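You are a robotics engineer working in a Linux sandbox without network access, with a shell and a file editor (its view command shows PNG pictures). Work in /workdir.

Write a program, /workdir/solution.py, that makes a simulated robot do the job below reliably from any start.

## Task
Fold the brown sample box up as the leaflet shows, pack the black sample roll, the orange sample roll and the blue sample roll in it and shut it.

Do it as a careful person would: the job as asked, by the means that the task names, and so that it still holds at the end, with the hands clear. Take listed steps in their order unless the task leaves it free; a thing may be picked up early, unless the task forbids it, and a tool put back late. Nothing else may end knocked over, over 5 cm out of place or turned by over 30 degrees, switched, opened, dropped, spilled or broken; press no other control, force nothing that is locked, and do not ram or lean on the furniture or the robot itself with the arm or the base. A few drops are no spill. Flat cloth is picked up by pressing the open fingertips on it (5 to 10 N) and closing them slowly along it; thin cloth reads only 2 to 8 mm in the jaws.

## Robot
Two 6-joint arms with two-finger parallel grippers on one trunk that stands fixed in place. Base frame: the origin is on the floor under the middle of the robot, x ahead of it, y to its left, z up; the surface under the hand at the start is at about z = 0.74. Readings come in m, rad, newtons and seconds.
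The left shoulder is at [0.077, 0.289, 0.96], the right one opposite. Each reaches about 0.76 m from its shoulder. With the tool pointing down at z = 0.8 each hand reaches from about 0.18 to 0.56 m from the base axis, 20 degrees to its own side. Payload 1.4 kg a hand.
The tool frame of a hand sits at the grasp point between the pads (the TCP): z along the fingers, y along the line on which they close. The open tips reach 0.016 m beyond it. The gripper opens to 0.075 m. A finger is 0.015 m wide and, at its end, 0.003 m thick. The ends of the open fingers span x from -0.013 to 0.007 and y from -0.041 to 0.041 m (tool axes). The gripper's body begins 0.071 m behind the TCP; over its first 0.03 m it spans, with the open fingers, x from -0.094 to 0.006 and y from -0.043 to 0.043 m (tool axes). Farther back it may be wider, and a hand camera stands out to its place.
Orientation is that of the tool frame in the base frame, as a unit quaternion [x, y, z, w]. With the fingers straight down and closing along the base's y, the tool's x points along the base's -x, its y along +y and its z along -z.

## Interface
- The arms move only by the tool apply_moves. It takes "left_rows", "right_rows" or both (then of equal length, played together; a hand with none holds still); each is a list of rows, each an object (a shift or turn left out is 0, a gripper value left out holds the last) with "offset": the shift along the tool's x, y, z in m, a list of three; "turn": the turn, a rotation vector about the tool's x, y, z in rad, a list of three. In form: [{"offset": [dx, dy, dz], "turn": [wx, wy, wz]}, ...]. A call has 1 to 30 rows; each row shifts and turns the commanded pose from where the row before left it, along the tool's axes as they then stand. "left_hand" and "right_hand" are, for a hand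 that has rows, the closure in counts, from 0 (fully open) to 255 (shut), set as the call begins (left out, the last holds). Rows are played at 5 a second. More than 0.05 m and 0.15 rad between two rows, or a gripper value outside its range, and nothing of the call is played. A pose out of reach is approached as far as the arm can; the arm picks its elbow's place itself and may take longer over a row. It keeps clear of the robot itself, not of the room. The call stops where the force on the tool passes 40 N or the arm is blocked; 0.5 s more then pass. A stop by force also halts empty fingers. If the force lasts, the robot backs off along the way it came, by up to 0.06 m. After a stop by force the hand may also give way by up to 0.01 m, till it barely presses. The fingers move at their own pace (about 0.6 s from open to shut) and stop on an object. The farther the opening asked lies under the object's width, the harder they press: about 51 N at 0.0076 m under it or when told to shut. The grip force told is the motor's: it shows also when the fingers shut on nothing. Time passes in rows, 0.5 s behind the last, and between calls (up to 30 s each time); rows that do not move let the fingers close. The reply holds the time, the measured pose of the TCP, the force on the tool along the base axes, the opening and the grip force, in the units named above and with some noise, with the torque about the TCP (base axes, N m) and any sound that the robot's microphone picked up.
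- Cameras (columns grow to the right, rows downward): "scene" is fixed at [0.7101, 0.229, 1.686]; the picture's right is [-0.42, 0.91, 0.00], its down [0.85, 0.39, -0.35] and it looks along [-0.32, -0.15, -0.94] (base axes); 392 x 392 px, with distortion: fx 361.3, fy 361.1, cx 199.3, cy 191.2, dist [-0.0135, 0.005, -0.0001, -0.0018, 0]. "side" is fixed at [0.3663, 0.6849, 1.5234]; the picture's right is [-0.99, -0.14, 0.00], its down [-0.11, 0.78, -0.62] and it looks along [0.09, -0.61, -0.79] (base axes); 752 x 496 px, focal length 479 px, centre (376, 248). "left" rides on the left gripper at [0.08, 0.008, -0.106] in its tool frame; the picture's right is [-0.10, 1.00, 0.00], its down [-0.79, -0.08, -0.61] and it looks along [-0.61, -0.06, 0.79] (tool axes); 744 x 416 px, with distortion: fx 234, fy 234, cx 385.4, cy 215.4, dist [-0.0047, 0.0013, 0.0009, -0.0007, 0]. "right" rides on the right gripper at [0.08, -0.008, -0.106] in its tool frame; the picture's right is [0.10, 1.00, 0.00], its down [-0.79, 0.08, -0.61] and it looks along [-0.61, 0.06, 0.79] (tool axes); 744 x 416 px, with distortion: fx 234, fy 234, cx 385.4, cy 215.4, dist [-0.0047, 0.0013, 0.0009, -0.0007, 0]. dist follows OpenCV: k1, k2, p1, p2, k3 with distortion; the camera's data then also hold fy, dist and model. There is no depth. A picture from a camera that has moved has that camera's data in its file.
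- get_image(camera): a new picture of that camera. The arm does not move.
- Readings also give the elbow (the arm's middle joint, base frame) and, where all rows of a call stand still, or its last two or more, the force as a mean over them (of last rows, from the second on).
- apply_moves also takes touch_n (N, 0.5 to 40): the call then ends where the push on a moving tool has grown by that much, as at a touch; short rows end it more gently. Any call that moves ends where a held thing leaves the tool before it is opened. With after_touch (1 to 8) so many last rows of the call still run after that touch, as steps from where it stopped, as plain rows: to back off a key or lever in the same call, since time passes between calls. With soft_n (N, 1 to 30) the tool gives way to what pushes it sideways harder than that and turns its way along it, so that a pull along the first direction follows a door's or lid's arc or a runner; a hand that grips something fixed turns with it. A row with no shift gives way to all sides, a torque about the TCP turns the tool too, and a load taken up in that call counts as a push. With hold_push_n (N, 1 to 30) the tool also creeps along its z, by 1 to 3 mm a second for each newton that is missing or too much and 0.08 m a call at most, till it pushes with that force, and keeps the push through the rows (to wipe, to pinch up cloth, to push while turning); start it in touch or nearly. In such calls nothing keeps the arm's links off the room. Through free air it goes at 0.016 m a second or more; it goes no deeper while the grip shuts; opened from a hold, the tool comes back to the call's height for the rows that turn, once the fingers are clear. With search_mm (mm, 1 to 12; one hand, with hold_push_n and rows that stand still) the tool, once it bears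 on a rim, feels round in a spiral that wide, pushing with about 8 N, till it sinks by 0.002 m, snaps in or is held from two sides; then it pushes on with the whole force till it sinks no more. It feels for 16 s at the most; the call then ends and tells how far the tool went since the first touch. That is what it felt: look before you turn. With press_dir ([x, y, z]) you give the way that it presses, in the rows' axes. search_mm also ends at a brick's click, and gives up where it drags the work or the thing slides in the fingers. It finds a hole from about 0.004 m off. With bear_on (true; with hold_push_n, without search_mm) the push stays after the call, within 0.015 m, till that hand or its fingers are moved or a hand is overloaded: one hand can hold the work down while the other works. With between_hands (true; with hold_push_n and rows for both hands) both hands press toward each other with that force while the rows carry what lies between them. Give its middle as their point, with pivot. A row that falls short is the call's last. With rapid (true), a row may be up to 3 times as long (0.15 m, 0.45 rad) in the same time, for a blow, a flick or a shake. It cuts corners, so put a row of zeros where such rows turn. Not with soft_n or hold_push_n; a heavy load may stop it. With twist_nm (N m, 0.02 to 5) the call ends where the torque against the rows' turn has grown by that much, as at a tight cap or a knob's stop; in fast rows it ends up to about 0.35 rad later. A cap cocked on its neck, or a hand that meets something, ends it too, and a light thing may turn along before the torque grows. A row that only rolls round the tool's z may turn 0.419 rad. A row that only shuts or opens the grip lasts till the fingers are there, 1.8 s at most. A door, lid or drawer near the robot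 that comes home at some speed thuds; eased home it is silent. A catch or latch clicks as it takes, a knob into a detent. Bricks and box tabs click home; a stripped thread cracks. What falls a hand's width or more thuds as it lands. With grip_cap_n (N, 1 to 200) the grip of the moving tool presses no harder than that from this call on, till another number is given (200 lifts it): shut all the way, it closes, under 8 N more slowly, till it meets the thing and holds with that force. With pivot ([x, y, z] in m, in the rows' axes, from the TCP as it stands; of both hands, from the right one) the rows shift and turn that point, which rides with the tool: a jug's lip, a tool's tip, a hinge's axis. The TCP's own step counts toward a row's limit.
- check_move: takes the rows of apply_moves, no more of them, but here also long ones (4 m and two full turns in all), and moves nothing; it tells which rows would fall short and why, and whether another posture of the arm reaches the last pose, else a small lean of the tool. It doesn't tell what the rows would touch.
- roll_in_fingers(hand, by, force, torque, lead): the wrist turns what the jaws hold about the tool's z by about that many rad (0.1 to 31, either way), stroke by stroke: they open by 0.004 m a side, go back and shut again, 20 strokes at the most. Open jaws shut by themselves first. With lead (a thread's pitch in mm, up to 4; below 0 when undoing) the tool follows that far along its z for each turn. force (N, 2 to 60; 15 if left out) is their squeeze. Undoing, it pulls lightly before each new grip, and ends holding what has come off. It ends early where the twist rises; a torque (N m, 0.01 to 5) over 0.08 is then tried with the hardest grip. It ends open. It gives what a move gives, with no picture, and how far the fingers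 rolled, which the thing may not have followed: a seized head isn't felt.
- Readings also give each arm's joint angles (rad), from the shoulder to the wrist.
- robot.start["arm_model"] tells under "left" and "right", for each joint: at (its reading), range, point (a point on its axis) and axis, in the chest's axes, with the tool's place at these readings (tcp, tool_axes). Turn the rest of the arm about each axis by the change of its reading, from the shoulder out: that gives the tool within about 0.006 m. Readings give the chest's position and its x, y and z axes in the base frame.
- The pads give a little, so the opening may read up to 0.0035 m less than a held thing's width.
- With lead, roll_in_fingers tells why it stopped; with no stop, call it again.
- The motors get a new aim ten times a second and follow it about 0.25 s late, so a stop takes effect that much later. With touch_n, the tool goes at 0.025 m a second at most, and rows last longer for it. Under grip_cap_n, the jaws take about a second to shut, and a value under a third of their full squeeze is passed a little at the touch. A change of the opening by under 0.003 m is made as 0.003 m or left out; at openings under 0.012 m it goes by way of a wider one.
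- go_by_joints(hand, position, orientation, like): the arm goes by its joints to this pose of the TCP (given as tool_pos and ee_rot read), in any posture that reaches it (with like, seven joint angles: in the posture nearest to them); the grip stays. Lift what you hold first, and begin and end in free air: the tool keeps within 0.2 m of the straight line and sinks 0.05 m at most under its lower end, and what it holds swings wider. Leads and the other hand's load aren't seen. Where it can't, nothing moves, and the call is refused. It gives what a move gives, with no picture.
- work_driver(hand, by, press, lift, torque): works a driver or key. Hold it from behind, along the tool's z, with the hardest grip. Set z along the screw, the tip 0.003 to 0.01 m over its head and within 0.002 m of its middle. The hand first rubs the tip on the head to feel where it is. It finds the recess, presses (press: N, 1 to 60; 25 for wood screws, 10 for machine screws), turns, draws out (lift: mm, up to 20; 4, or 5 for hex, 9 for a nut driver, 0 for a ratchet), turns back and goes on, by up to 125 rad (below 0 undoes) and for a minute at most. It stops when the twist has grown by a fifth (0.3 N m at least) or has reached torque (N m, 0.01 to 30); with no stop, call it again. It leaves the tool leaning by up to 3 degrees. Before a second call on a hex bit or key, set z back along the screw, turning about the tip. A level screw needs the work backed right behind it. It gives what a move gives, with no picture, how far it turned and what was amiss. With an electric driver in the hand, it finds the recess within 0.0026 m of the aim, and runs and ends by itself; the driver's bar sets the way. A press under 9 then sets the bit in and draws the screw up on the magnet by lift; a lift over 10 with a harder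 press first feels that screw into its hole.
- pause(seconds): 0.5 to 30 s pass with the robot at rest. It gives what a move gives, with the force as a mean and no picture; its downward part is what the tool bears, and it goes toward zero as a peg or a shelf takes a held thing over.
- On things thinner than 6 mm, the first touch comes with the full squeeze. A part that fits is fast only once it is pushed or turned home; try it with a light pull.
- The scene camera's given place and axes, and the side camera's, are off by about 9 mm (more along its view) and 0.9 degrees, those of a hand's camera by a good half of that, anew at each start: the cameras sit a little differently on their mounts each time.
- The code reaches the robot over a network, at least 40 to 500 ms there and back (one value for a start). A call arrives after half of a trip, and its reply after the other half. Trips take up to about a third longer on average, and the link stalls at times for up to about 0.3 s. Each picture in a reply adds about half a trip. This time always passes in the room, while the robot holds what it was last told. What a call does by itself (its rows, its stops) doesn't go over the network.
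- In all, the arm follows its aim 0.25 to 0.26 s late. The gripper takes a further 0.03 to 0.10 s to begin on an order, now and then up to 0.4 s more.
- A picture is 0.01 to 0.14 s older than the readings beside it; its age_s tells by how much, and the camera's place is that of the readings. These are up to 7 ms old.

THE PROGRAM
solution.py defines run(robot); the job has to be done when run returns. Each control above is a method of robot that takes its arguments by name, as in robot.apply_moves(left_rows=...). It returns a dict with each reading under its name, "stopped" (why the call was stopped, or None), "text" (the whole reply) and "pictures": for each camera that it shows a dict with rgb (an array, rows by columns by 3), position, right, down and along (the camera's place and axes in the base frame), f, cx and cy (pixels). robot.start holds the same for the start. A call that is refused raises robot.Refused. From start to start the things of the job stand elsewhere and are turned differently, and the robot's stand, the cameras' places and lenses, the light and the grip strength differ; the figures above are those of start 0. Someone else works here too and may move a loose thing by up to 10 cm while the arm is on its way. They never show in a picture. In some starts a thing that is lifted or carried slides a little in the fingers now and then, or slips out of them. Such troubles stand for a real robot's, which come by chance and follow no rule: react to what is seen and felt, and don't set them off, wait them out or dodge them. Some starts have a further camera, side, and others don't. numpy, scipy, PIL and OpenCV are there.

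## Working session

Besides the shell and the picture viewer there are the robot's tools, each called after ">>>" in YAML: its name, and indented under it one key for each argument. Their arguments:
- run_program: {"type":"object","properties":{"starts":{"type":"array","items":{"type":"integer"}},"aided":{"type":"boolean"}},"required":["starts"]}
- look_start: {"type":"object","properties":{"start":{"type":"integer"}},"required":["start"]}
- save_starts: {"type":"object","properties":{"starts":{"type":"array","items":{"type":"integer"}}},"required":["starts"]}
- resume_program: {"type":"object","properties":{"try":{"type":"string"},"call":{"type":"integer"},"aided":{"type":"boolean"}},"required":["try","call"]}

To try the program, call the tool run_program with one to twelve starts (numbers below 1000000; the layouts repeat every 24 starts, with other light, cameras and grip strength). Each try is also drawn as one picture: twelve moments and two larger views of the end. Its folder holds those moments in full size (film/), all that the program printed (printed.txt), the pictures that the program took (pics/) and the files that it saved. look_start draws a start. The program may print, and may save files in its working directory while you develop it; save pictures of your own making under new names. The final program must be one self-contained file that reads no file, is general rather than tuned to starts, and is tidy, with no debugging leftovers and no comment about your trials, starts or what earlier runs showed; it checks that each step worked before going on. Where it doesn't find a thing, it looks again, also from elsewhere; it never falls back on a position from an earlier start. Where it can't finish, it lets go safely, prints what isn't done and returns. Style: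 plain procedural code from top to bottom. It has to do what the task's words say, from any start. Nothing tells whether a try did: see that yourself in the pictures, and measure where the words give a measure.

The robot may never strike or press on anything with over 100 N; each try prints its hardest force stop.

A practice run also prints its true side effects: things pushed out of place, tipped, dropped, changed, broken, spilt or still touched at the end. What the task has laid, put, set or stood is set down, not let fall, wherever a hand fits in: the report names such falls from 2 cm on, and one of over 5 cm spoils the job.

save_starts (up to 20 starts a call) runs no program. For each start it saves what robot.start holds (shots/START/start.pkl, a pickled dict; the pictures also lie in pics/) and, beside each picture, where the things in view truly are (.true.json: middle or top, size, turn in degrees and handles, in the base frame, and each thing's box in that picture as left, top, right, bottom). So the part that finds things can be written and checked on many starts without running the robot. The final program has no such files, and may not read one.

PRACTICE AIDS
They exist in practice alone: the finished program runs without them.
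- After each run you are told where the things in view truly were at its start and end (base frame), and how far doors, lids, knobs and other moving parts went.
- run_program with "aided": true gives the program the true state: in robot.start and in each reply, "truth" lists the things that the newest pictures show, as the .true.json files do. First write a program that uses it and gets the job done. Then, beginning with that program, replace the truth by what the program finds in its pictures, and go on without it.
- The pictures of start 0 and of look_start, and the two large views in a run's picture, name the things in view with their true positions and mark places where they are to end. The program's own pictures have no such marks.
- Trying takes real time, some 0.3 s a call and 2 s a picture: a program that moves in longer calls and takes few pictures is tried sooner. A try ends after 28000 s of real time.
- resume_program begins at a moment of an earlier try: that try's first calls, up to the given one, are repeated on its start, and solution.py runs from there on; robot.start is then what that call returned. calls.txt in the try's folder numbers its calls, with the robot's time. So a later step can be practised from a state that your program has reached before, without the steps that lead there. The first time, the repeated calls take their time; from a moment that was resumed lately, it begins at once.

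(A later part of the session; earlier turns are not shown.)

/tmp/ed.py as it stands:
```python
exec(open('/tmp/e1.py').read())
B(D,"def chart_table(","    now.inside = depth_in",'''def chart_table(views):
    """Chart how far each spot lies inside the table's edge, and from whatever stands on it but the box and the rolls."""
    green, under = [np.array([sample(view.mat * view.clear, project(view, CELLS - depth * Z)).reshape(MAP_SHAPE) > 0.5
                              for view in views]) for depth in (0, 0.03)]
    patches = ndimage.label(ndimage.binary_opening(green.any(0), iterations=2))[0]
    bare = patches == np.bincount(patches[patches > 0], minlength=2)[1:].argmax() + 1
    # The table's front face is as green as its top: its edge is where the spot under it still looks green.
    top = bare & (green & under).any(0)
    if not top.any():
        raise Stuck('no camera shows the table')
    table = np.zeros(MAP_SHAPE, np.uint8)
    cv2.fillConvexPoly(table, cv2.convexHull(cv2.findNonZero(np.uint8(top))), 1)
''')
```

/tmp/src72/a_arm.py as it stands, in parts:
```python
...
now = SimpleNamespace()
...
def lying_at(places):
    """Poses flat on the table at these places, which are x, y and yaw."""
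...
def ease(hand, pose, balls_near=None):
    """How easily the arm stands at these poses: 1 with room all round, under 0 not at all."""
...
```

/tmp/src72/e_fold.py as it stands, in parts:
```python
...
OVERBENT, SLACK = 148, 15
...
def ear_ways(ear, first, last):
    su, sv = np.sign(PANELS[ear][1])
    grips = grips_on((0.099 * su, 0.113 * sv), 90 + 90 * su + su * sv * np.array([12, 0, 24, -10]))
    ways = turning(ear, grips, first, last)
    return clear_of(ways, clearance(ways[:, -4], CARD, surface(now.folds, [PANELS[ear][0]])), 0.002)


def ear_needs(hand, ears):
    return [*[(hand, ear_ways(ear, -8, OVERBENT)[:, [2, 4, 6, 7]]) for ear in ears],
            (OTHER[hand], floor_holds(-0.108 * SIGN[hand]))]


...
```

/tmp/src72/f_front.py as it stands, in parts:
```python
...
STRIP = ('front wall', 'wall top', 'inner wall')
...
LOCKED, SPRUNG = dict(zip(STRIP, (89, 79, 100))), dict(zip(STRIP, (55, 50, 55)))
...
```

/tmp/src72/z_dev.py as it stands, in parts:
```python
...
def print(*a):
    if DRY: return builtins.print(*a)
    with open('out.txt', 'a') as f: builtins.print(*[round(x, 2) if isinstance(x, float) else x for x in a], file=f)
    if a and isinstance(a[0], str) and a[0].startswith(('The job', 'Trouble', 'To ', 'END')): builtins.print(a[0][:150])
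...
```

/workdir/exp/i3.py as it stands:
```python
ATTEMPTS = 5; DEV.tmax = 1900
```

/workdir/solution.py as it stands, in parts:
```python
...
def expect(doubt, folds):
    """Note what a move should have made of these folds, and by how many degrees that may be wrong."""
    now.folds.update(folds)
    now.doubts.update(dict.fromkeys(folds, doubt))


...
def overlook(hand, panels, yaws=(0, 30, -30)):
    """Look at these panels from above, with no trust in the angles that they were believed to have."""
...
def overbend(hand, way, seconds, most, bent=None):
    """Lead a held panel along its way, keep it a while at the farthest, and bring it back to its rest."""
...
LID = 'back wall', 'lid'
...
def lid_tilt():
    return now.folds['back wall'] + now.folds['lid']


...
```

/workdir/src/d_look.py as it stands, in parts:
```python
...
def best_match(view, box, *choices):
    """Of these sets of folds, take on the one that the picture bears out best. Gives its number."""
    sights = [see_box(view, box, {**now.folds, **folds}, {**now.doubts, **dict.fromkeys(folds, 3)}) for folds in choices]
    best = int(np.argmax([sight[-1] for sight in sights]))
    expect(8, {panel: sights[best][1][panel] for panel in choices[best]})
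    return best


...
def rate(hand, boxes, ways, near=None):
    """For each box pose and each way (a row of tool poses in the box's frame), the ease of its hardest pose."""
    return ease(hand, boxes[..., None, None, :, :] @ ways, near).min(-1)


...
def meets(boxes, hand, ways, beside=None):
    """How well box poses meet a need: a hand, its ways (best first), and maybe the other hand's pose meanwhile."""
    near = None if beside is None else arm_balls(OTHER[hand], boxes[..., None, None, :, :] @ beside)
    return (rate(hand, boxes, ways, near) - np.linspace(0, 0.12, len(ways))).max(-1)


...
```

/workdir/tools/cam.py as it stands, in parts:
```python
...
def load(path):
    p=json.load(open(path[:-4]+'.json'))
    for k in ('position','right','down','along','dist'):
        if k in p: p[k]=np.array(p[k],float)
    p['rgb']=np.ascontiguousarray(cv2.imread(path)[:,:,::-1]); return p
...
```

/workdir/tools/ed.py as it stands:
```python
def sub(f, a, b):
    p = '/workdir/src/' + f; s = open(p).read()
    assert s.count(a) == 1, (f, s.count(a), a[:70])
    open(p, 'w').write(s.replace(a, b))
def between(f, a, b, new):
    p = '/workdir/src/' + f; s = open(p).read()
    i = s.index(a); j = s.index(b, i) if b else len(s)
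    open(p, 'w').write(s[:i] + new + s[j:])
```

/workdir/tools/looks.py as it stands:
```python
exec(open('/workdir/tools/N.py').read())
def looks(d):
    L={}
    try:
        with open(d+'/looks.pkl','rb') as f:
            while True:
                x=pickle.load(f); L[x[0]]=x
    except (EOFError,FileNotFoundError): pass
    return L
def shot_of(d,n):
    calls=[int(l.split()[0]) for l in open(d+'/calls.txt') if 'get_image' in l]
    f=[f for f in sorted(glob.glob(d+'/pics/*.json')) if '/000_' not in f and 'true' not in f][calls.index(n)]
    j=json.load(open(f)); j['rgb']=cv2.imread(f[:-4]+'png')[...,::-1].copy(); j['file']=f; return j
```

```bash
cd /workdir; python3 tools/lg2.py 72:87 278 296 RFE right 2>&1 | cut -c1-230 | head -50; sed -n 280,296p runs/072_start87/calls.txt | cut -c1-260; cat /tmp/e1.py
```

```text
278  R[-67,-62,23] c[4,13,-6] F[-3,-2,2] [55,-10,-5] w2 B [378,15,23] RFE-25 
279  R[-67,-62,23] c[3,13,-6] F[-1,-1,2] [55,-10,-5] w2 B [378,15,23] RFE-25 
280  R[-59,-88,25] c[5,2,-3] F[-1,0,1] [-4,-8,1] w2 B [378,15,23] RFE-25 
281  R[-57,-87,23] c[3,2,-2] F[1,0,0] [-4,-7,0] w25 B [378,15,23] RFE-25 
282  R[-52,-89,62] c[4,3,5] F[1,1,-3] [-4,-7,1] w25 B [378,15,23] RFE-25 
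283 look right True q0.94 RFE-25
284  R[-49,-85,60] c[3,3,4] F[2,0,0] [-4,-7,0] w30 B [378,15,23] RFE-25 
285  R[66,-140,107] c[1,6,-5] F[-8,-1,0] [84,0,1] w30 B [378,15,23] RFE-25 
286  R[65,-141,106] c[1,1,1] F[-9,-1,-2] [84,-1,1] w30 B [378,15,23] RFE-25 
287  R[65,-141,107] c[0,0,0] F[0,0,0] [84,0,1] w30 B [378,15,23] RFE-25 
288  R[65,-141,107] c[0,0,0] F[0,0,0] [84,0,1] w30 B [378,15,23] RFE-25 
289  R[65,-141,107] c[0,0,0] F[0,0,0] [84,0,1] w30 B [378,15,23] RFE-25 
290  R[66,-140,107] c[-1,0,-1] F[-1,0,-1] [84,0,1] w75 B [378,15,23] RFE-25 
291  R[66,-139,107] c[0,0,-1] F[-2,0,-1] [84,0,1] w75 B [378,14,23] RFE-25 
292  R[66,-144,107] c[-1,0,-1] F[-1,1,0] [84,0,1] w75 B [377,18,23] RFE-25 
293  R[67,-144,107] c[-1,0,-1] F[0,0,-1] [84,0,1] w75 B [376,18,23] RFE-25 
294  R[67,-144,107] c[-1,0,-1] F[-1,0,1] [84,0,1] w75 B [376,18,23] RFE-25 
295  R[-251,-314,194] c[-2,-2,-2] F[1,0,1] [-25,3,0] w75 B [376,18,23] RFE-25 
280 503.8 s apply_moves
281 505.0 s apply_moves
282 506.0 s apply_moves
283 506.1 s get_image
284 508.0 s apply_moves
285 512.6 s apply_moves
286 513.4 s go_by_joints
287 514.3 s apply_moves
288 515.1 s go_by_joints
289 516.0 s apply_moves
290 517.8 s apply_moves
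291 518.9 s apply_moves
292 520.5 s apply_moves
293 522.6 s apply_moves
294 525.9 s apply_moves
295 530.9 s apply_moves
296 531.0 s get_image
exec(open('/workdir/tools/ed.py').read())
A,C,D,Ef,F,G,H,I,Zd=['a_arm','c_see','d_look','e_fold','f_front','g_lid','h_rolls','i_run','z_dev']
def S(f,a,b):
    p=f'/workdir/src/{f}.py'; s=open(p).read(); assert s.count(a)==1,(f,a,s.count(a)); open(p,'w').write(s.replace(a,b))
def B(f,a,b,new):
    p=f'/workdir/src/{f}.py'; s=open(p).read(); assert s.count(a)==1,(f,a,s.count(a)); i=s.index(a); j=s.index(b,i+1) if b else len(s); open(p,'w').write(s[:i]+new+s[j:])
```

```bash
cd /workdir; cat > /tmp/q.py <<'E'
import pickle,glob,numpy as np
exec(''.join(open(f).read() for f in sorted(glob.glob('/workdir/src/[a-y]_*.py'))))
import os
print(os.listdir('runs/072_start87'))
fs=sorted(glob.glob('runs/072_start87/state_*.pkl'));print(fs)
S=pickle.load(open(fs[-1],'rb'));print(type(S),S[0]); d=S[1] if isinstance(S[1],dict) else vars(S[1])
for k,v in d.items(): setattr(now,k,v)
now.box=lying_at((.378,.015,23)); now.attempt=0
for a in (-25,-48):
  now.folds['right front ear']=a; now.folds['left front ear']=85
  for last in (144,125,100,75):
    ways=ear_ways('right front ear',a+SLACK,last)
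    print(a,last,np.round(ease('right',now.box@ways),2).max(0),np.round(rate('right',now.box,ways),2))
  print([round(float(meets(now.box,*n)),2) for n in ear_needs('right',['right front ear'])])
E
python3 /tmp/q.py; grep -n -i "trouble\|did not" runs/072_start87/printed.txt | head
```

```text
['film', 'calls.txt', 'solution.py', 'state_4.pkl', 'state_3.pkl', 'state_1.pkl', 'printed.txt', 'out.txt', 'pics', 'looks.pkl', 'log.pkl', 'state_2.pkl', 'film.png']
['runs/072_start87/state_1.pkl', 'runs/072_start87/state_2.pkl', 'runs/072_start87/state_3.pkl', 'runs/072_start87/state_4.pkl']
<class 'tuple'> 243
-25 144 [0.52 0.65 0.84 1.   1.   1.   1.   1.   1.   1.   1.  ] [-3.64 -3.64  0.24 -3.64 -3.65]
-25 125 [0.52 0.65 0.84 1.   1.   1.   1.   1.   1.   1.   1.  ] [ 0.47 -3.32 -3.35  0.24 -3.3  -3.4 ]
-25 100 [0.52 0.65 0.84 1.   1.   1.   1.   1.   1.   1.   1.  ] [ 0.47 -3.7  -3.71  0.24 -3.69 -3.72]
-25 75 [0.54 0.68 0.87 1.   1.   1.   1.   1.   1.   1.   1.  ] [ 0.47 -3.37  0.45 -3.4   0.24 -3.36 -3.44]
[0.67, 0.99]
-48 144 [0.35 0.41 0.57 1.   1.   1.   1.   1.   1.   1.   1.  ] [-3.39 -3.41 -0.75 -3.38 -3.44]
-48 125 [0.35 0.41 0.57 1.   1.   1.   1.   1.   1.   1.   1.  ] [-0.11 -3.32 -3.35 -0.75 -3.3  -3.4 ]
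-48 100 [0.35 0.41 0.57 0.89 1.   1.   1.   1.   1.   1.   1.  ] [-0.11 -3.7  -3.71 -0.75 -3.69 -3.72]
-48 75 [0.35 0.41 0.57 0.88 1.   1.   1.   1.   1.   1.   1.  ] [-0.11 -3.37  0.18 -3.4  -0.75 -3.36 -3.44]
[0.67, 0.99]
1:Trouble when trying to fold the front ears in: the right hand did not get where it was sent
2:Trouble when trying to fold the front ears in: the right hand did not get where it was sent
3:Trouble when trying to fold the front ears in: the right hand did not get where it was sent
4:Trouble when trying to fold the front ears in: the right hand did not get where it was sent
5:Trouble when trying to fold the front ears in: the right hand did not get where it was sent
```

```bash
cd /workdir; cat > /tmp/p.py <<'E'
exec(open('/tmp/e1.py').read())
S(F,"LOCKED, SPRUNG = dict(zip(STRIP, (89, 79, 100))), dict(zip(STRIP, (55, 50, 55)))",
 "RAISED, SPRUNG, LOCKED = [dict(zip(STRIP, folds)) for folds in ((28, 0, 0), (55, 50, 55), (89, 79, 100))]")
S(F,"best_match(now.view, now.seen['left'], SPRUNG, LOCKED):","best_match(now.view, now.seen['left'], RAISED, SPRUNG, LOCKED) == 2:")
S(F,"way, -25 * Z)","way, (3 * min(now.attempt, 2) - 25) * Z)")
S(Ef,"ear_ways(ear, -8, OVERBENT)[:, [2, 4, 6, 7]]","ear_ways(ear, min(now.folds[ear] + SLACK, -8), OVERBENT)[:, [2, 4, 6, 7]]")
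S(Ef,"        if suits > 0.05:\n","        if suits > (0.05 if now.folds[ear] > 20 else 0.25):\n")
E
python3 /tmp/p.py; grep -n "step\|STEP" runs/072_start73/out.txt | head -20; cat runs/072_start73/printed.txt | head; grep -n "look" runs/072_start73/out.txt | wc -l; sed -n 1,30p tools/lg2.py
```

```text
190:END step 15 t1901 LS88 RS89/91 LFE90 RFE90 LBE90/92 RBE89? FW89/88 WT80/78 IW99 BW6/12 LID50/45 FL70?/72 LW78/82 RW88?/93
To raise the back wall did not work at once.
To fold the lid's wings in did not work at once.
To stand the lid up did not work at once.
To shut the lid did not work at once.
Trouble when trying to shut the lid: the box is not where it should be
Trouble when trying to shut the lid: the box lies where the left hand cannot work on it
Trouble when trying to shut the lid: the box is not where it should be
END step 15 t1901 LS88 RS89/91 LFE90 RFE90 LBE90/92 RBE89? FW89/88 WT80/78 IW99 BW6/12 LID50/45 FL70?/72 LW78/82 RW88?/93
23
exec(open('/workdir/tools/looks.py').read())
now.inside=now.apart=np.ones(MAP_SHAPE)
W=sys.argv[4].split(',') if len(sys.argv)>4 else SH.values()
d=rundir(int(sys.argv[1].split(":")[0]),"start"+sys.argv[1].split(":")[1]); L=looks(d)
i=lambda v:str(np.round(v).astype(int).tolist()).replace(' ','')
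now.seen={}; now.slant={}; B0={}
for n,name,r,c,TR in readlog(d):
    if n in L and L[n][7]: h=L[n][1]; now.seen[h]=L[n][9]; now.slant[h]=L[n][11][h]; B0[h]=tbox(TR)
    if int(sys.argv[2])<=n<=int(sys.argv[3]):
        if n in L: print(n,'look',L[n][1],L[n][7],'q%.2f'%max(L[n][10]),' '.join(f'{SH[k]}{v:.0f}' for k,v in L[n][8].items() if SH[k] in W))
        if 'left_tool_pos' not in r: continue
        now.reply=r; B=tbox(TR); s=''
        for h in SIGN:
            if len(sys.argv)>5 and h!=sys.argv[5] or h not in B0: continue
            M=inverse(B)@B0[h]; T=M@in_box(h); C=M@inverse(now.seen[h])@tilt(-now.slant[h],carried(c[h],TIP))@c[h]
            s+=f" {h[0].upper()}{i(carried(T,TIP)*1000)} c{i((carried(C,TIP)-carried(T,TIP))*1000)} F{i(B[:3,:3].T@r[h+'_contact_force'])}"+(f" {i(ypr(T))} w{opening(h)*1000:.0f}" if len(sys.argv)>5 else '')
        print(n,s,'B',i(place_of(B)*[1000,1000,1]),' '.join(f'{SH[k]}{v:.0f}' for k,v in tfolds(TR).items() if abs(v)>2 and SH[k] in W),(r['stopped'] or '')[:12])
```

```bash
cd /workdir; python3 - <<'E'
import pickle,glob
for s in (73,94,76):
  print(s,[(f.split('_')[-1][:-4],pickle.load(open(f,'rb'))[0]) for f in sorted(glob.glob(f'runs/072_start{s}/state_[789].pkl'))])
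E
head -c 1500 runs/072_start73/out.txt
```

```text
73 [('7', 398), ('8', 457), ('9', 553)]
94 [('7', 377), ('8', 435), ('9', 510)]
76 [('7', 324), ('8', 360), ('9', 435)]
3 t8  survey  box[503,89,-5] e[10,7,1]
6 t8 ready  box[503,89,-5] e[4,6,1]
  locate black [625,-115,740] e [8,10,0]
  locate orange [390,-115,740] e [8,3,0]
  locate blue [295,75,740] e [4,1,0]
9 t8 == 1 find the rolls a0 cpu8:  box[503,89,-5] e[4,6,1]
  see_roll 12 blue [297,66,733] e [6,-8,-7]
  see_roll 16 blue [299,69,735] e [8,-5,-4]
19 t33  pick_roll blue  box[503,89,-5] e[4,6,1]
30 t49  set_roll_down  box[503,89,-5] e[4,6,1]
  see_roll 33 orange [384,-124,727] e [2,-6,-13]
  see_roll 36 orange [359,-195,735] e [4,-9,-5]
  see_roll 38 orange [343,-207,731] e [3,-4,-8]
  see_roll 40 orange [345,-207,728] e [5,-4,-12]
43 t68  pick_roll orange  box[503,89,-5] e[4,6,1]
54 t82  set_roll_down  box[503,89,-5] e[4,6,1]
  see_roll 57 black [622,-129,724] e [5,-4,-16]
  see_roll 60 black [636,-125,721] e [19,0,-19]
  see_roll 64 black [633,-128,724] e [16,-3,-15]
67 t100  pick_roll black  box[503,89,-5] e[4,6,1]
78 t115  set_roll_down  box[503,89,-5] e[4,6,1]
  locate black [550,-310,740] e [13,9,0]
  locate orange [410,-310,740] e [18,9,0]
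  locate blue [310,-320,740] e [12,1,0]
82 t119 == 2 move the rolls out of the way a0 cpu10:  box[503,89,-5] e[4,6,1]
97 t146  push_blank  box[388,103,-7] e[-2,-10,1] tip[-19,65,70] w0.0 F[0,0,-1]
111 t166  push_blank  box[380,104,-3] e[7,0,1] tip[103,187,69] w0.0 F[-2,1,-2]
122 t193  hold_down  box[380,104,-3] e[6,-9,0] tip[-97,-35,3] w0.0 F[-2,1,19]
124 t198  see_lift 2.1  box[380,104,-3] e[6,-9,0] tip[125,26,76] w33.9 F[-3,-1,0]
130 t209  n
```

```bash
cd /workdir; python3 tools/lg2.py 72:73 406 457 BW,LID,FL,LBE,RBE 2>&1 | cut -c1-170 | awk 'NR%1==0' | head -64; echo; python3 tools/lg2.py 72:76 340 360 BW,LID,FL,LBE,RBE 2>&1 | cut -c1-170
```

```text
406  L[-78,290,188] c[-3,-1,2] F[1,1,0] R[0,-84,19] c[1,-1,-3] F[-1,-2,1] B [413,124,9] LBE90 RBE90 
407  L[-78,290,188] c[-3,-1,2] F[1,0,-1] R[-2,-85,17] c[-27,-19,-47] F[3,3,14] B [413,124,9] LBE90 RBE90 
408  L[-74,306,188] c[-3,-1,2] F[2,0,0] R[-1,-80,16] c[4,3,6] F[-2,-1,0] B [412,108,9] LBE90 RBE90 
409  L[-76,305,187] c[-2,-1,3] F[0,0,0] R[0,-81,16] c[4,3,6] F[1,1,-1] B [412,108,9] LBE90 RBE90 
410  L[3,305,217] c[-1,-1,0] F[1,1,1] R[0,-81,16] c[4,3,6] F[1,1,-1] B [412,108,9] LBE90 RBE90 
411 look left True q0.80 RBE89 LBE90 BW3 LID-6 FL-0
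412  L[-6,329,2] c[-1,-1,0] F[-1,-1,2] R[0,-81,16] c[4,3,6] F[1,0,-1] B [412,108,9] LBE90 RBE90 
413  L[-8,327,1] c[-1,0,2] F[-1,-2,0] R[0,-81,16] c[4,3,5] F[2,1,-2] B [412,108,9] LBE90 RBE90 
414  L[-8,326,1] c[0,1,3] F[-1,-1,-1] R[0,-81,16] c[4,3,5] F[1,1,-1] B [412,108,9] LBE90 RBE90 
415 look left True q0.79 RBE89 LBE90 BW3 LID-5 FL1
416  L[2,302,0] c[-2,-1,2] F[1,2,0] R[0,-81,16] c[4,3,5] F[1,0,-1] B [412,108,9] LBE90 RBE90 
417  L[0,299,-2] c[-2,-1,2] F[0,1,0] R[0,-81,16] c[4,3,5] F[1,0,-1] B [412,108,9] LBE90 RBE90 
418  L[-1,299,-1] c[-1,-1,2] F[-1,0,0] R[0,-81,16] c[3,3,6] F[1,2,-2] B [412,108,9] LBE90 RBE90 FL17 
419  L[-1,299,2] c[-2,-6,3] F[3,9,2] R[-1,-79,15] c[2,7,7] F[3,0,1] B [415,103,9] LBE90 RBE90 FL20 
420  L[-3,274,2] c[-3,-5,4] F[1,1,1] R[-1,-83,25] c[-2,-4,-7] F[1,0,0] B [415,127,9] LBE90 RBE90 BW19 LID14 
421  L[-2,269,2] c[-3,-3,4] F[0,2,0] R[-2,-85,17] c[-28,-24,-47] F[-1,-1,13] B [413,130,9] LBE90 RBE90 BW31 LID13 
422  L[-7,127,138] c[5,-7,6] F[-6,5,-3] R[-3,-85,17] c[-29,-21,-47] F[2,0,12] B [413,128,10] LBE90 RBE90 BW40 LID65 
423  L[-8,122,143] c[9,-9,8] F[0,0,0] R[-1,-85,17] c[-29,-22,-47] F[0,-1,13] B [413,128,9] LBE90 RBE90 BW40 LID64 FL-3 
424  L[-8,122,142] c[12,-11,11] F[-2,2,-2] R[-1,-85,17] c[-29,-22,-47] F[0,-2,12] B [413,128,9] LBE90 RBE90 BW40 LID64 FL-3 
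425  L[-6,123,142] c[12,-11,10] F[-2,1,0] R[-3,-84,17] c[-30,-21,-47] F[-1,-1,13] B [414,127,10] LBE90 RBE90 BW40 LID64 FL-3 
426  L[3,230,59] c[-4,-5,0] F[3,2,4] R[-3,-84,17] c[-30,-21,-47] F[-2,0,15] B [414,127,10] LBE90 RBE90 BW14 LID51 FL-2 
427  L[2,228,59] c[-3,-4,1] F[0,1,1] R[-3,-84,17] c[-30,-21,-47] F[0,0,13] B [414,127,10] LBE90 RBE90 BW19 LID44 
428  L[-11,259,80] c[-1,1,5] F[0,0,-1] R[-3,-84,17] c[-30,-21,-47] F[-1,-1,14] B [414,127,10] LBE90 RBE90 BW16 LID30 
429 look left True q0.89 RBE89 LBE90 BW27 LID18 FL6
430  L[-20,200,206] c[-1,-1,4] F[1,1,0] R[-2,-84,17] c[-30,-21,-47] F[0,0,13] B [414,127,10] LBE90 RBE90 BW16 LID30 
431  L[2,84,185] c[-2,0,0] F[-1,1,-1] R[-2,-85,17] c[-30,-21,-47] F[-1,1,13] B [414,127,10] LBE90 RBE90 BW16 LID30 
432 look left True q0.95 RBE89 LBE90 BW21 LID25 FL6
433  L[5,98,192] c[-2,0,0] F[-1,0,-1] R[-2,-85,17] c[-30,-21,-47] F[-1,0,13] B [414,127,10] LBE90 RBE90 BW16 LID30 
434  L[8,115,192] c[-2,0,0] F[-2,1,-1] R[0,-81,16] c[3,2,5] F[-3,-1,-1] B [412,109,9] LBE90 RBE90 BW16 LID26 
435  L[8,115,192] c[-2,0,0] F[-2,1,-2] R[0,-81,16] c[3,2,5] F[1,0,-1] B [412,109,9] LBE90 RBE90 BW16 LID26 
436  L[-21,157,328] c[1,-1,2] F[-1,0,0] R[0,-81,17] c[3,2,5] F[4,2,-2] B [412,109,9] LBE90 RBE90 BW16 LID26 
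437 look left True q0.84 RBE90 LBE90 BW17 LID21 FL5
438  L[-14,272,143] c[-1,-1,3] F[1,-1,2] R[0,-81,16] c[3,2,5] F[1,1,-1] B [412,109,9] LBE90 RBE90 BW16 LID26 
439  L[-15,272,146] c[-1,-1,3] F[1,0,1] R[0,-81,16] c[3,2,5] F[0,1,-1] B [412,109,9] LBE90 RBE90 BW16 LID26 
440 look left True q0.82 RBE89 LBE90 BW17 LID22 FL4
441  L[0,258,128] c[-1,-3,1] F[0,-1,2] R[0,-81,16] c[3,2,5] F[1,-1,0] B [412,109,9] LBE90 RBE90 BW16 LID26 
442  L[0,256,126] c[0,-2,1] F[1,0,0] R[0,-81,16] c[3,2,5] F[1,1,-1] B [412,109,9] LBE90 RBE90 BW16 LID26 
443  L[0,255,126] c[0,-1,1] F[-1,-1,0] R[0,-81,17] c[3,2,5] F[-1,0,-1] B [412,109,9] LBE90 RBE90 BW16 LID27 FL17 
444  L[-9,272,67] c[0,-10,-4] F[-5,1,3] R[0,-82,15] c[-1,6,6] F[0,0,1] B [417,107,8] LBE90 RBE90 BW16 LID57 FL13 
445  L[-3,239,66] c[-1,-6,-2] F[0,0,1] R[-1,-85,28] c[0,-12,-10] F[-4,-3,2] B [412,136,9] LBE90 RBE90 BW6 LID45 
446  L[-2,234,63] c[0,-4,1] F[-1,1,-1] R[-1,-87,18] c[-26,-31,-48] F[0,1,15] B [409,138,9] LBE90 RBE90 BW25 LID42 FL-2 
447  L[-9,133,124] c[1,-3,11] F[-2,3,1] R[-1,-87,17] c[-29,-27,-47] F[-7,-6,13] B [414,134,8] LBE90 RBE90 BW51 LID49 
448  L[-7,131,131] c[1,-3,17] F[-4,5,-2] R[-2,-86,17] c[-29,-27,-47] F[-3,-2,12] B [414,134,9] LBE90 RBE90 BW58 LID41 
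449  L[-6,130,134] c[2,-2,19] F[7,-3,0] R[-1,-86,17] c[-29,-27,-47] F[-2,-2,13] B [413,134,9] LBE90 RBE90 BW62 LID38 FL-2 
450  L[-7,130,134] c[3,-2,18] F[2,0,0] R[-2,-86,17] c[-29,-27,-47] F[-2,-1,12] B [413,134,9] LBE90 RBE90 BW63 LID38 FL-2 
451  L[-9,231,46] c[-3,-6,-3] F[-1,2,4] R[-2,-86,17] c[-30,-28,-47] F[-1,1,12] B [416,135,8] LBE90 RBE90 BW19 LID50 FL-9 
452  L[-10,228,41] c[-1,-2,3] F[1,0,2] R[-2,-85,17] c[-30,-28,-47] F[-2,0,13] B [416,134,8] LBE90 RBE90 BW25 LID37 
453  L[-35,257,63] c[0,0,4] F[1,0,-2] R[-2,-85,17] c[-30,-28,-47] F[-1,0,15] B [416,134,8] LBE90 RBE90 BW28 LID36 
454 look left True q0.83 RBE90 LBE90 BW33 LID29 FL1
455  L[-21,201,206] c[0,-1,2] F[-1,0,-1] R[-2,-86,17] c[-30,-28,-47] F[-1,0,13] B [416,134,8] LBE90 RBE90 BW28 LID33 
456  L[-45,54,211] c[-1,-3,3] F[1,-2,2] R[-2,-86,17] c[-30,-27,-47] F[-3,-1,14] B [416,134,8] LBE90 RBE90 BW28 LID33 
457 look left True q0.93 RBE90 LBE90 BW29 LID28 FL1

340  L[-5,329,7] c[-3,-1,-3] F[1,0,2] R[0,-82,20] c[2,-1,2] F[0,0,-1] B [395,45,10] LBE89 RBE89 
341  L[-8,326,5] c[-2,1,-3] F[3,3,1] R[0,-82,20] c[2,-1,2] F[1,0,0] B [395,45,10] LBE89 RBE89 
342  L[-9,328,2] c[-1,1,-2] F[-3,-3,-1] R[0,-82,20] c[2,-1,2] F[2,1,0] B [395,45,10] LBE89 RBE89 
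343 look left True q0.80 RBE88 LBE90 BW2 LID-5 FL0
344  L[1,300,-5] c[-2,0,-1] F[4,3,-1] R[0,-82,20] c[2,-1,2] F[0,1,0] B [395,45,10] LBE89 RBE89 
345  L[0,300,-4] c[-2,0,-1] F[1,1,0] R[0,-82,20] c[2,-1,2] F[1,1,0] B [395,45,10] LBE89 RBE89 
346  L[-1,300,-3] c[-2,0,-1] F[0,0,2] R[0,-82,20] c[2,-1,2] F[1,0,0] B [395,45,10] LBE89 RBE89 FL14 
347  L[-5,299,9] c[-4,-5,-3] F[1,5,3] R[0,-81,19] c[-1,4,3] F[1,-1,0] B [400,40,9] LBE89 RBE89 LID3 FL14 
348  L[-4,271,9] c[-5,-4,-4] F[1,2,0] R[-1,-84,25] c[-1,-11,-7] F[-4,-4,1] B [396,66,9] LBE89 RBE89 BW22 LID13 FL-4 
349  L[-2,267,7] c[-3,-3,-1] F[0,0,0] R[-1,-86,16] c[-32,-32,-37] F[-3,-1,13] B [391,68,9] LBE89 RBE89 BW36 LID12 FL-5 
350  L[-15,124,140] c[4,-5,5] F[-9,7,-5] R[-2,-85,16] c[-33,-31,-37] F[1,0,12] B [396,65,7] LBE89 RBE89 BW93 LID10 FL-2 
351  L[-15,121,142] c[9,-6,8] F[2,-3,0] R[-2,-85,16] c[-33,-31,-37] F[1,0,12] B [396,65,7] LBE89 RBE89 BW95 LID9 FL-3 
352  L[-15,119,142] c[12,-6,11] F[-8,4,-3] R[-2,-85,16] c[-33,-31,-37] F[1,0,11] B [396,65,7] LBE89 RBE89 BW96 LID9 FL-5 
353  L[-14,123,142] c[12,-7,11] F[0,0,-2] R[-3,-85,15] c[-35,-28,-36] F[1,-1,13] B [398,63,8] LBE89 RBE89 BW96 LID8 FL-4 
354  L[-8,226,61] c[8,-1,-1] F[4,1,4] R[-1,-85,15] c[-35,-27,-36] F[0,0,11] B [392,63,10] LBE89 RBE89 BW64 LID3 FL-4 
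355  L[-3,225,61] c[3,-1,-2] F[1,0,0] R[-1,-85,15] c[-35,-27,-36] F[0,0,12] B [392,63,10] LBE89 RBE89 BW61 LID2 
356  L[-11,257,85] c[-1,2,1] F[3,0,-1] R[-1,-85,15] c[-35,-27,-36] F[0,0,12] B [392,63,10] LBE90 RBE89 BW43 
357 look left True q0.92 RBE88 LBE89 BW41 LID1 FL-0
358  L[-9,198,228] c[-1,2,1] F[0,0,-1] R[-1,-85,15] c[-35,-27,-36] F[-1,0,12] B [392,63,10] LBE90 RBE89 BW43 
359  L[1,81,185] c[-1,2,-2] F[-1,0,-1] R[-1,-85,15] c[-35,-27,-36] F[0,1,12] B [392,63,10] LBE90 RBE89 BW43 
360 look left True q0.94 RBE88 LBE88 BW40 LID1 FL-0
```

```bash
cd /workdir; cat > /tmp/p.py <<'E'
exec(open('/tmp/e1.py').read())
S(G,"np.array([5, 10, 14, 14, 14, 10, 3]) / 1000","np.array([0.35, 0.7, 1, 1, 1, 0.7, 0.2]) * (0.016 + 0.007 * min(now.attempt, 3))")
S(G,"    overbend('left', way, 30, 8)\n    expect(8, {'back wall': 36","    overbend('left', way, 30, 8 + 3 * min(now.attempt, 2))\n    expect(8, {'back wall': 36")
S(G,"def lid_is_up(tilt):\n    overlook('left', LID)\n    return lid_tilt() > tilt and now.folds['back wall'] > 28 - 5 * now.attempt",
"def lid_is_up(tilt, back):\n    overlook('left', LID)\n    return lid_tilt() > tilt and now.folds['back wall'] > back")
S(I,"lid_is_up(35))","lid_is_up(35, 30 - 4 * max(now.attempt - 2, 0)))")
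S(I,"lid_is_up(48))","lid_is_up(48, 28 - 5 * now.attempt))")
S(F,"    if now.clicked and now.folds['front wall'] > 75 or best_match(now.view, now.seen['left'], RAISED, SPRUNG, LOCKED) == 2:",
"    stands = now.clicked and now.folds['front wall'] > 75\n    if stands or best_match(now.view, now.seen['left'], RAISED, SPRUNG, LOCKED) == 2:")
E
python3 /tmp/p.py; grep -n "lid_is_up" src/*.py exp/i3.py; ./mk -; (timeout 100 python3 tools/dry.py 3 2>&1 | tail -4); ./mk final; awk 'length>130{print FILENAME": "FNR": "length}' solution.py; wc -l solution.py; python3 -m pyflakes solution.py; grep -n "open(\|pickle\|truth" solution.py; cp -r src /tmp/src73
```

```text
src/g_lid.py:82:def lid_is_up(tilt, back):
src/i_run.py:68:    carry_out('raise the back wall', LID, raise_back_wall, lambda: lid_is_up(35, 30 - 4 * max(now.attempt - 2, 0)))
src/i_run.py:71:    carry_out('stand the lid up', LID, bend_lid_up, lambda: lid_is_up(48, 28 - 5 * now.attempt))
352 t928 == 13 pack the orange roll a0 cpu26:  box[428,30,10]
368 t956 == 14 pack the blue roll a0 cpu26:  box[428,30,10]
402 t1046 == 15 shut the lid a0 cpu26: BW88 LID90 box[428,30,10]
END step 15 t1050 LS89 RS89 LFE90 RFE90 LBE90 RBE90 FW89 WT79 IW100 BW88 LID90 FL78 LW92 RW92
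solution.py: 711: 137
solution.py: 1046: 132
2157 solution.py
799:    """The turn by a slant about a point. A hand's slant is how much more it leans by the readings than in truth."""
python3.13: No module named pyflakes
```

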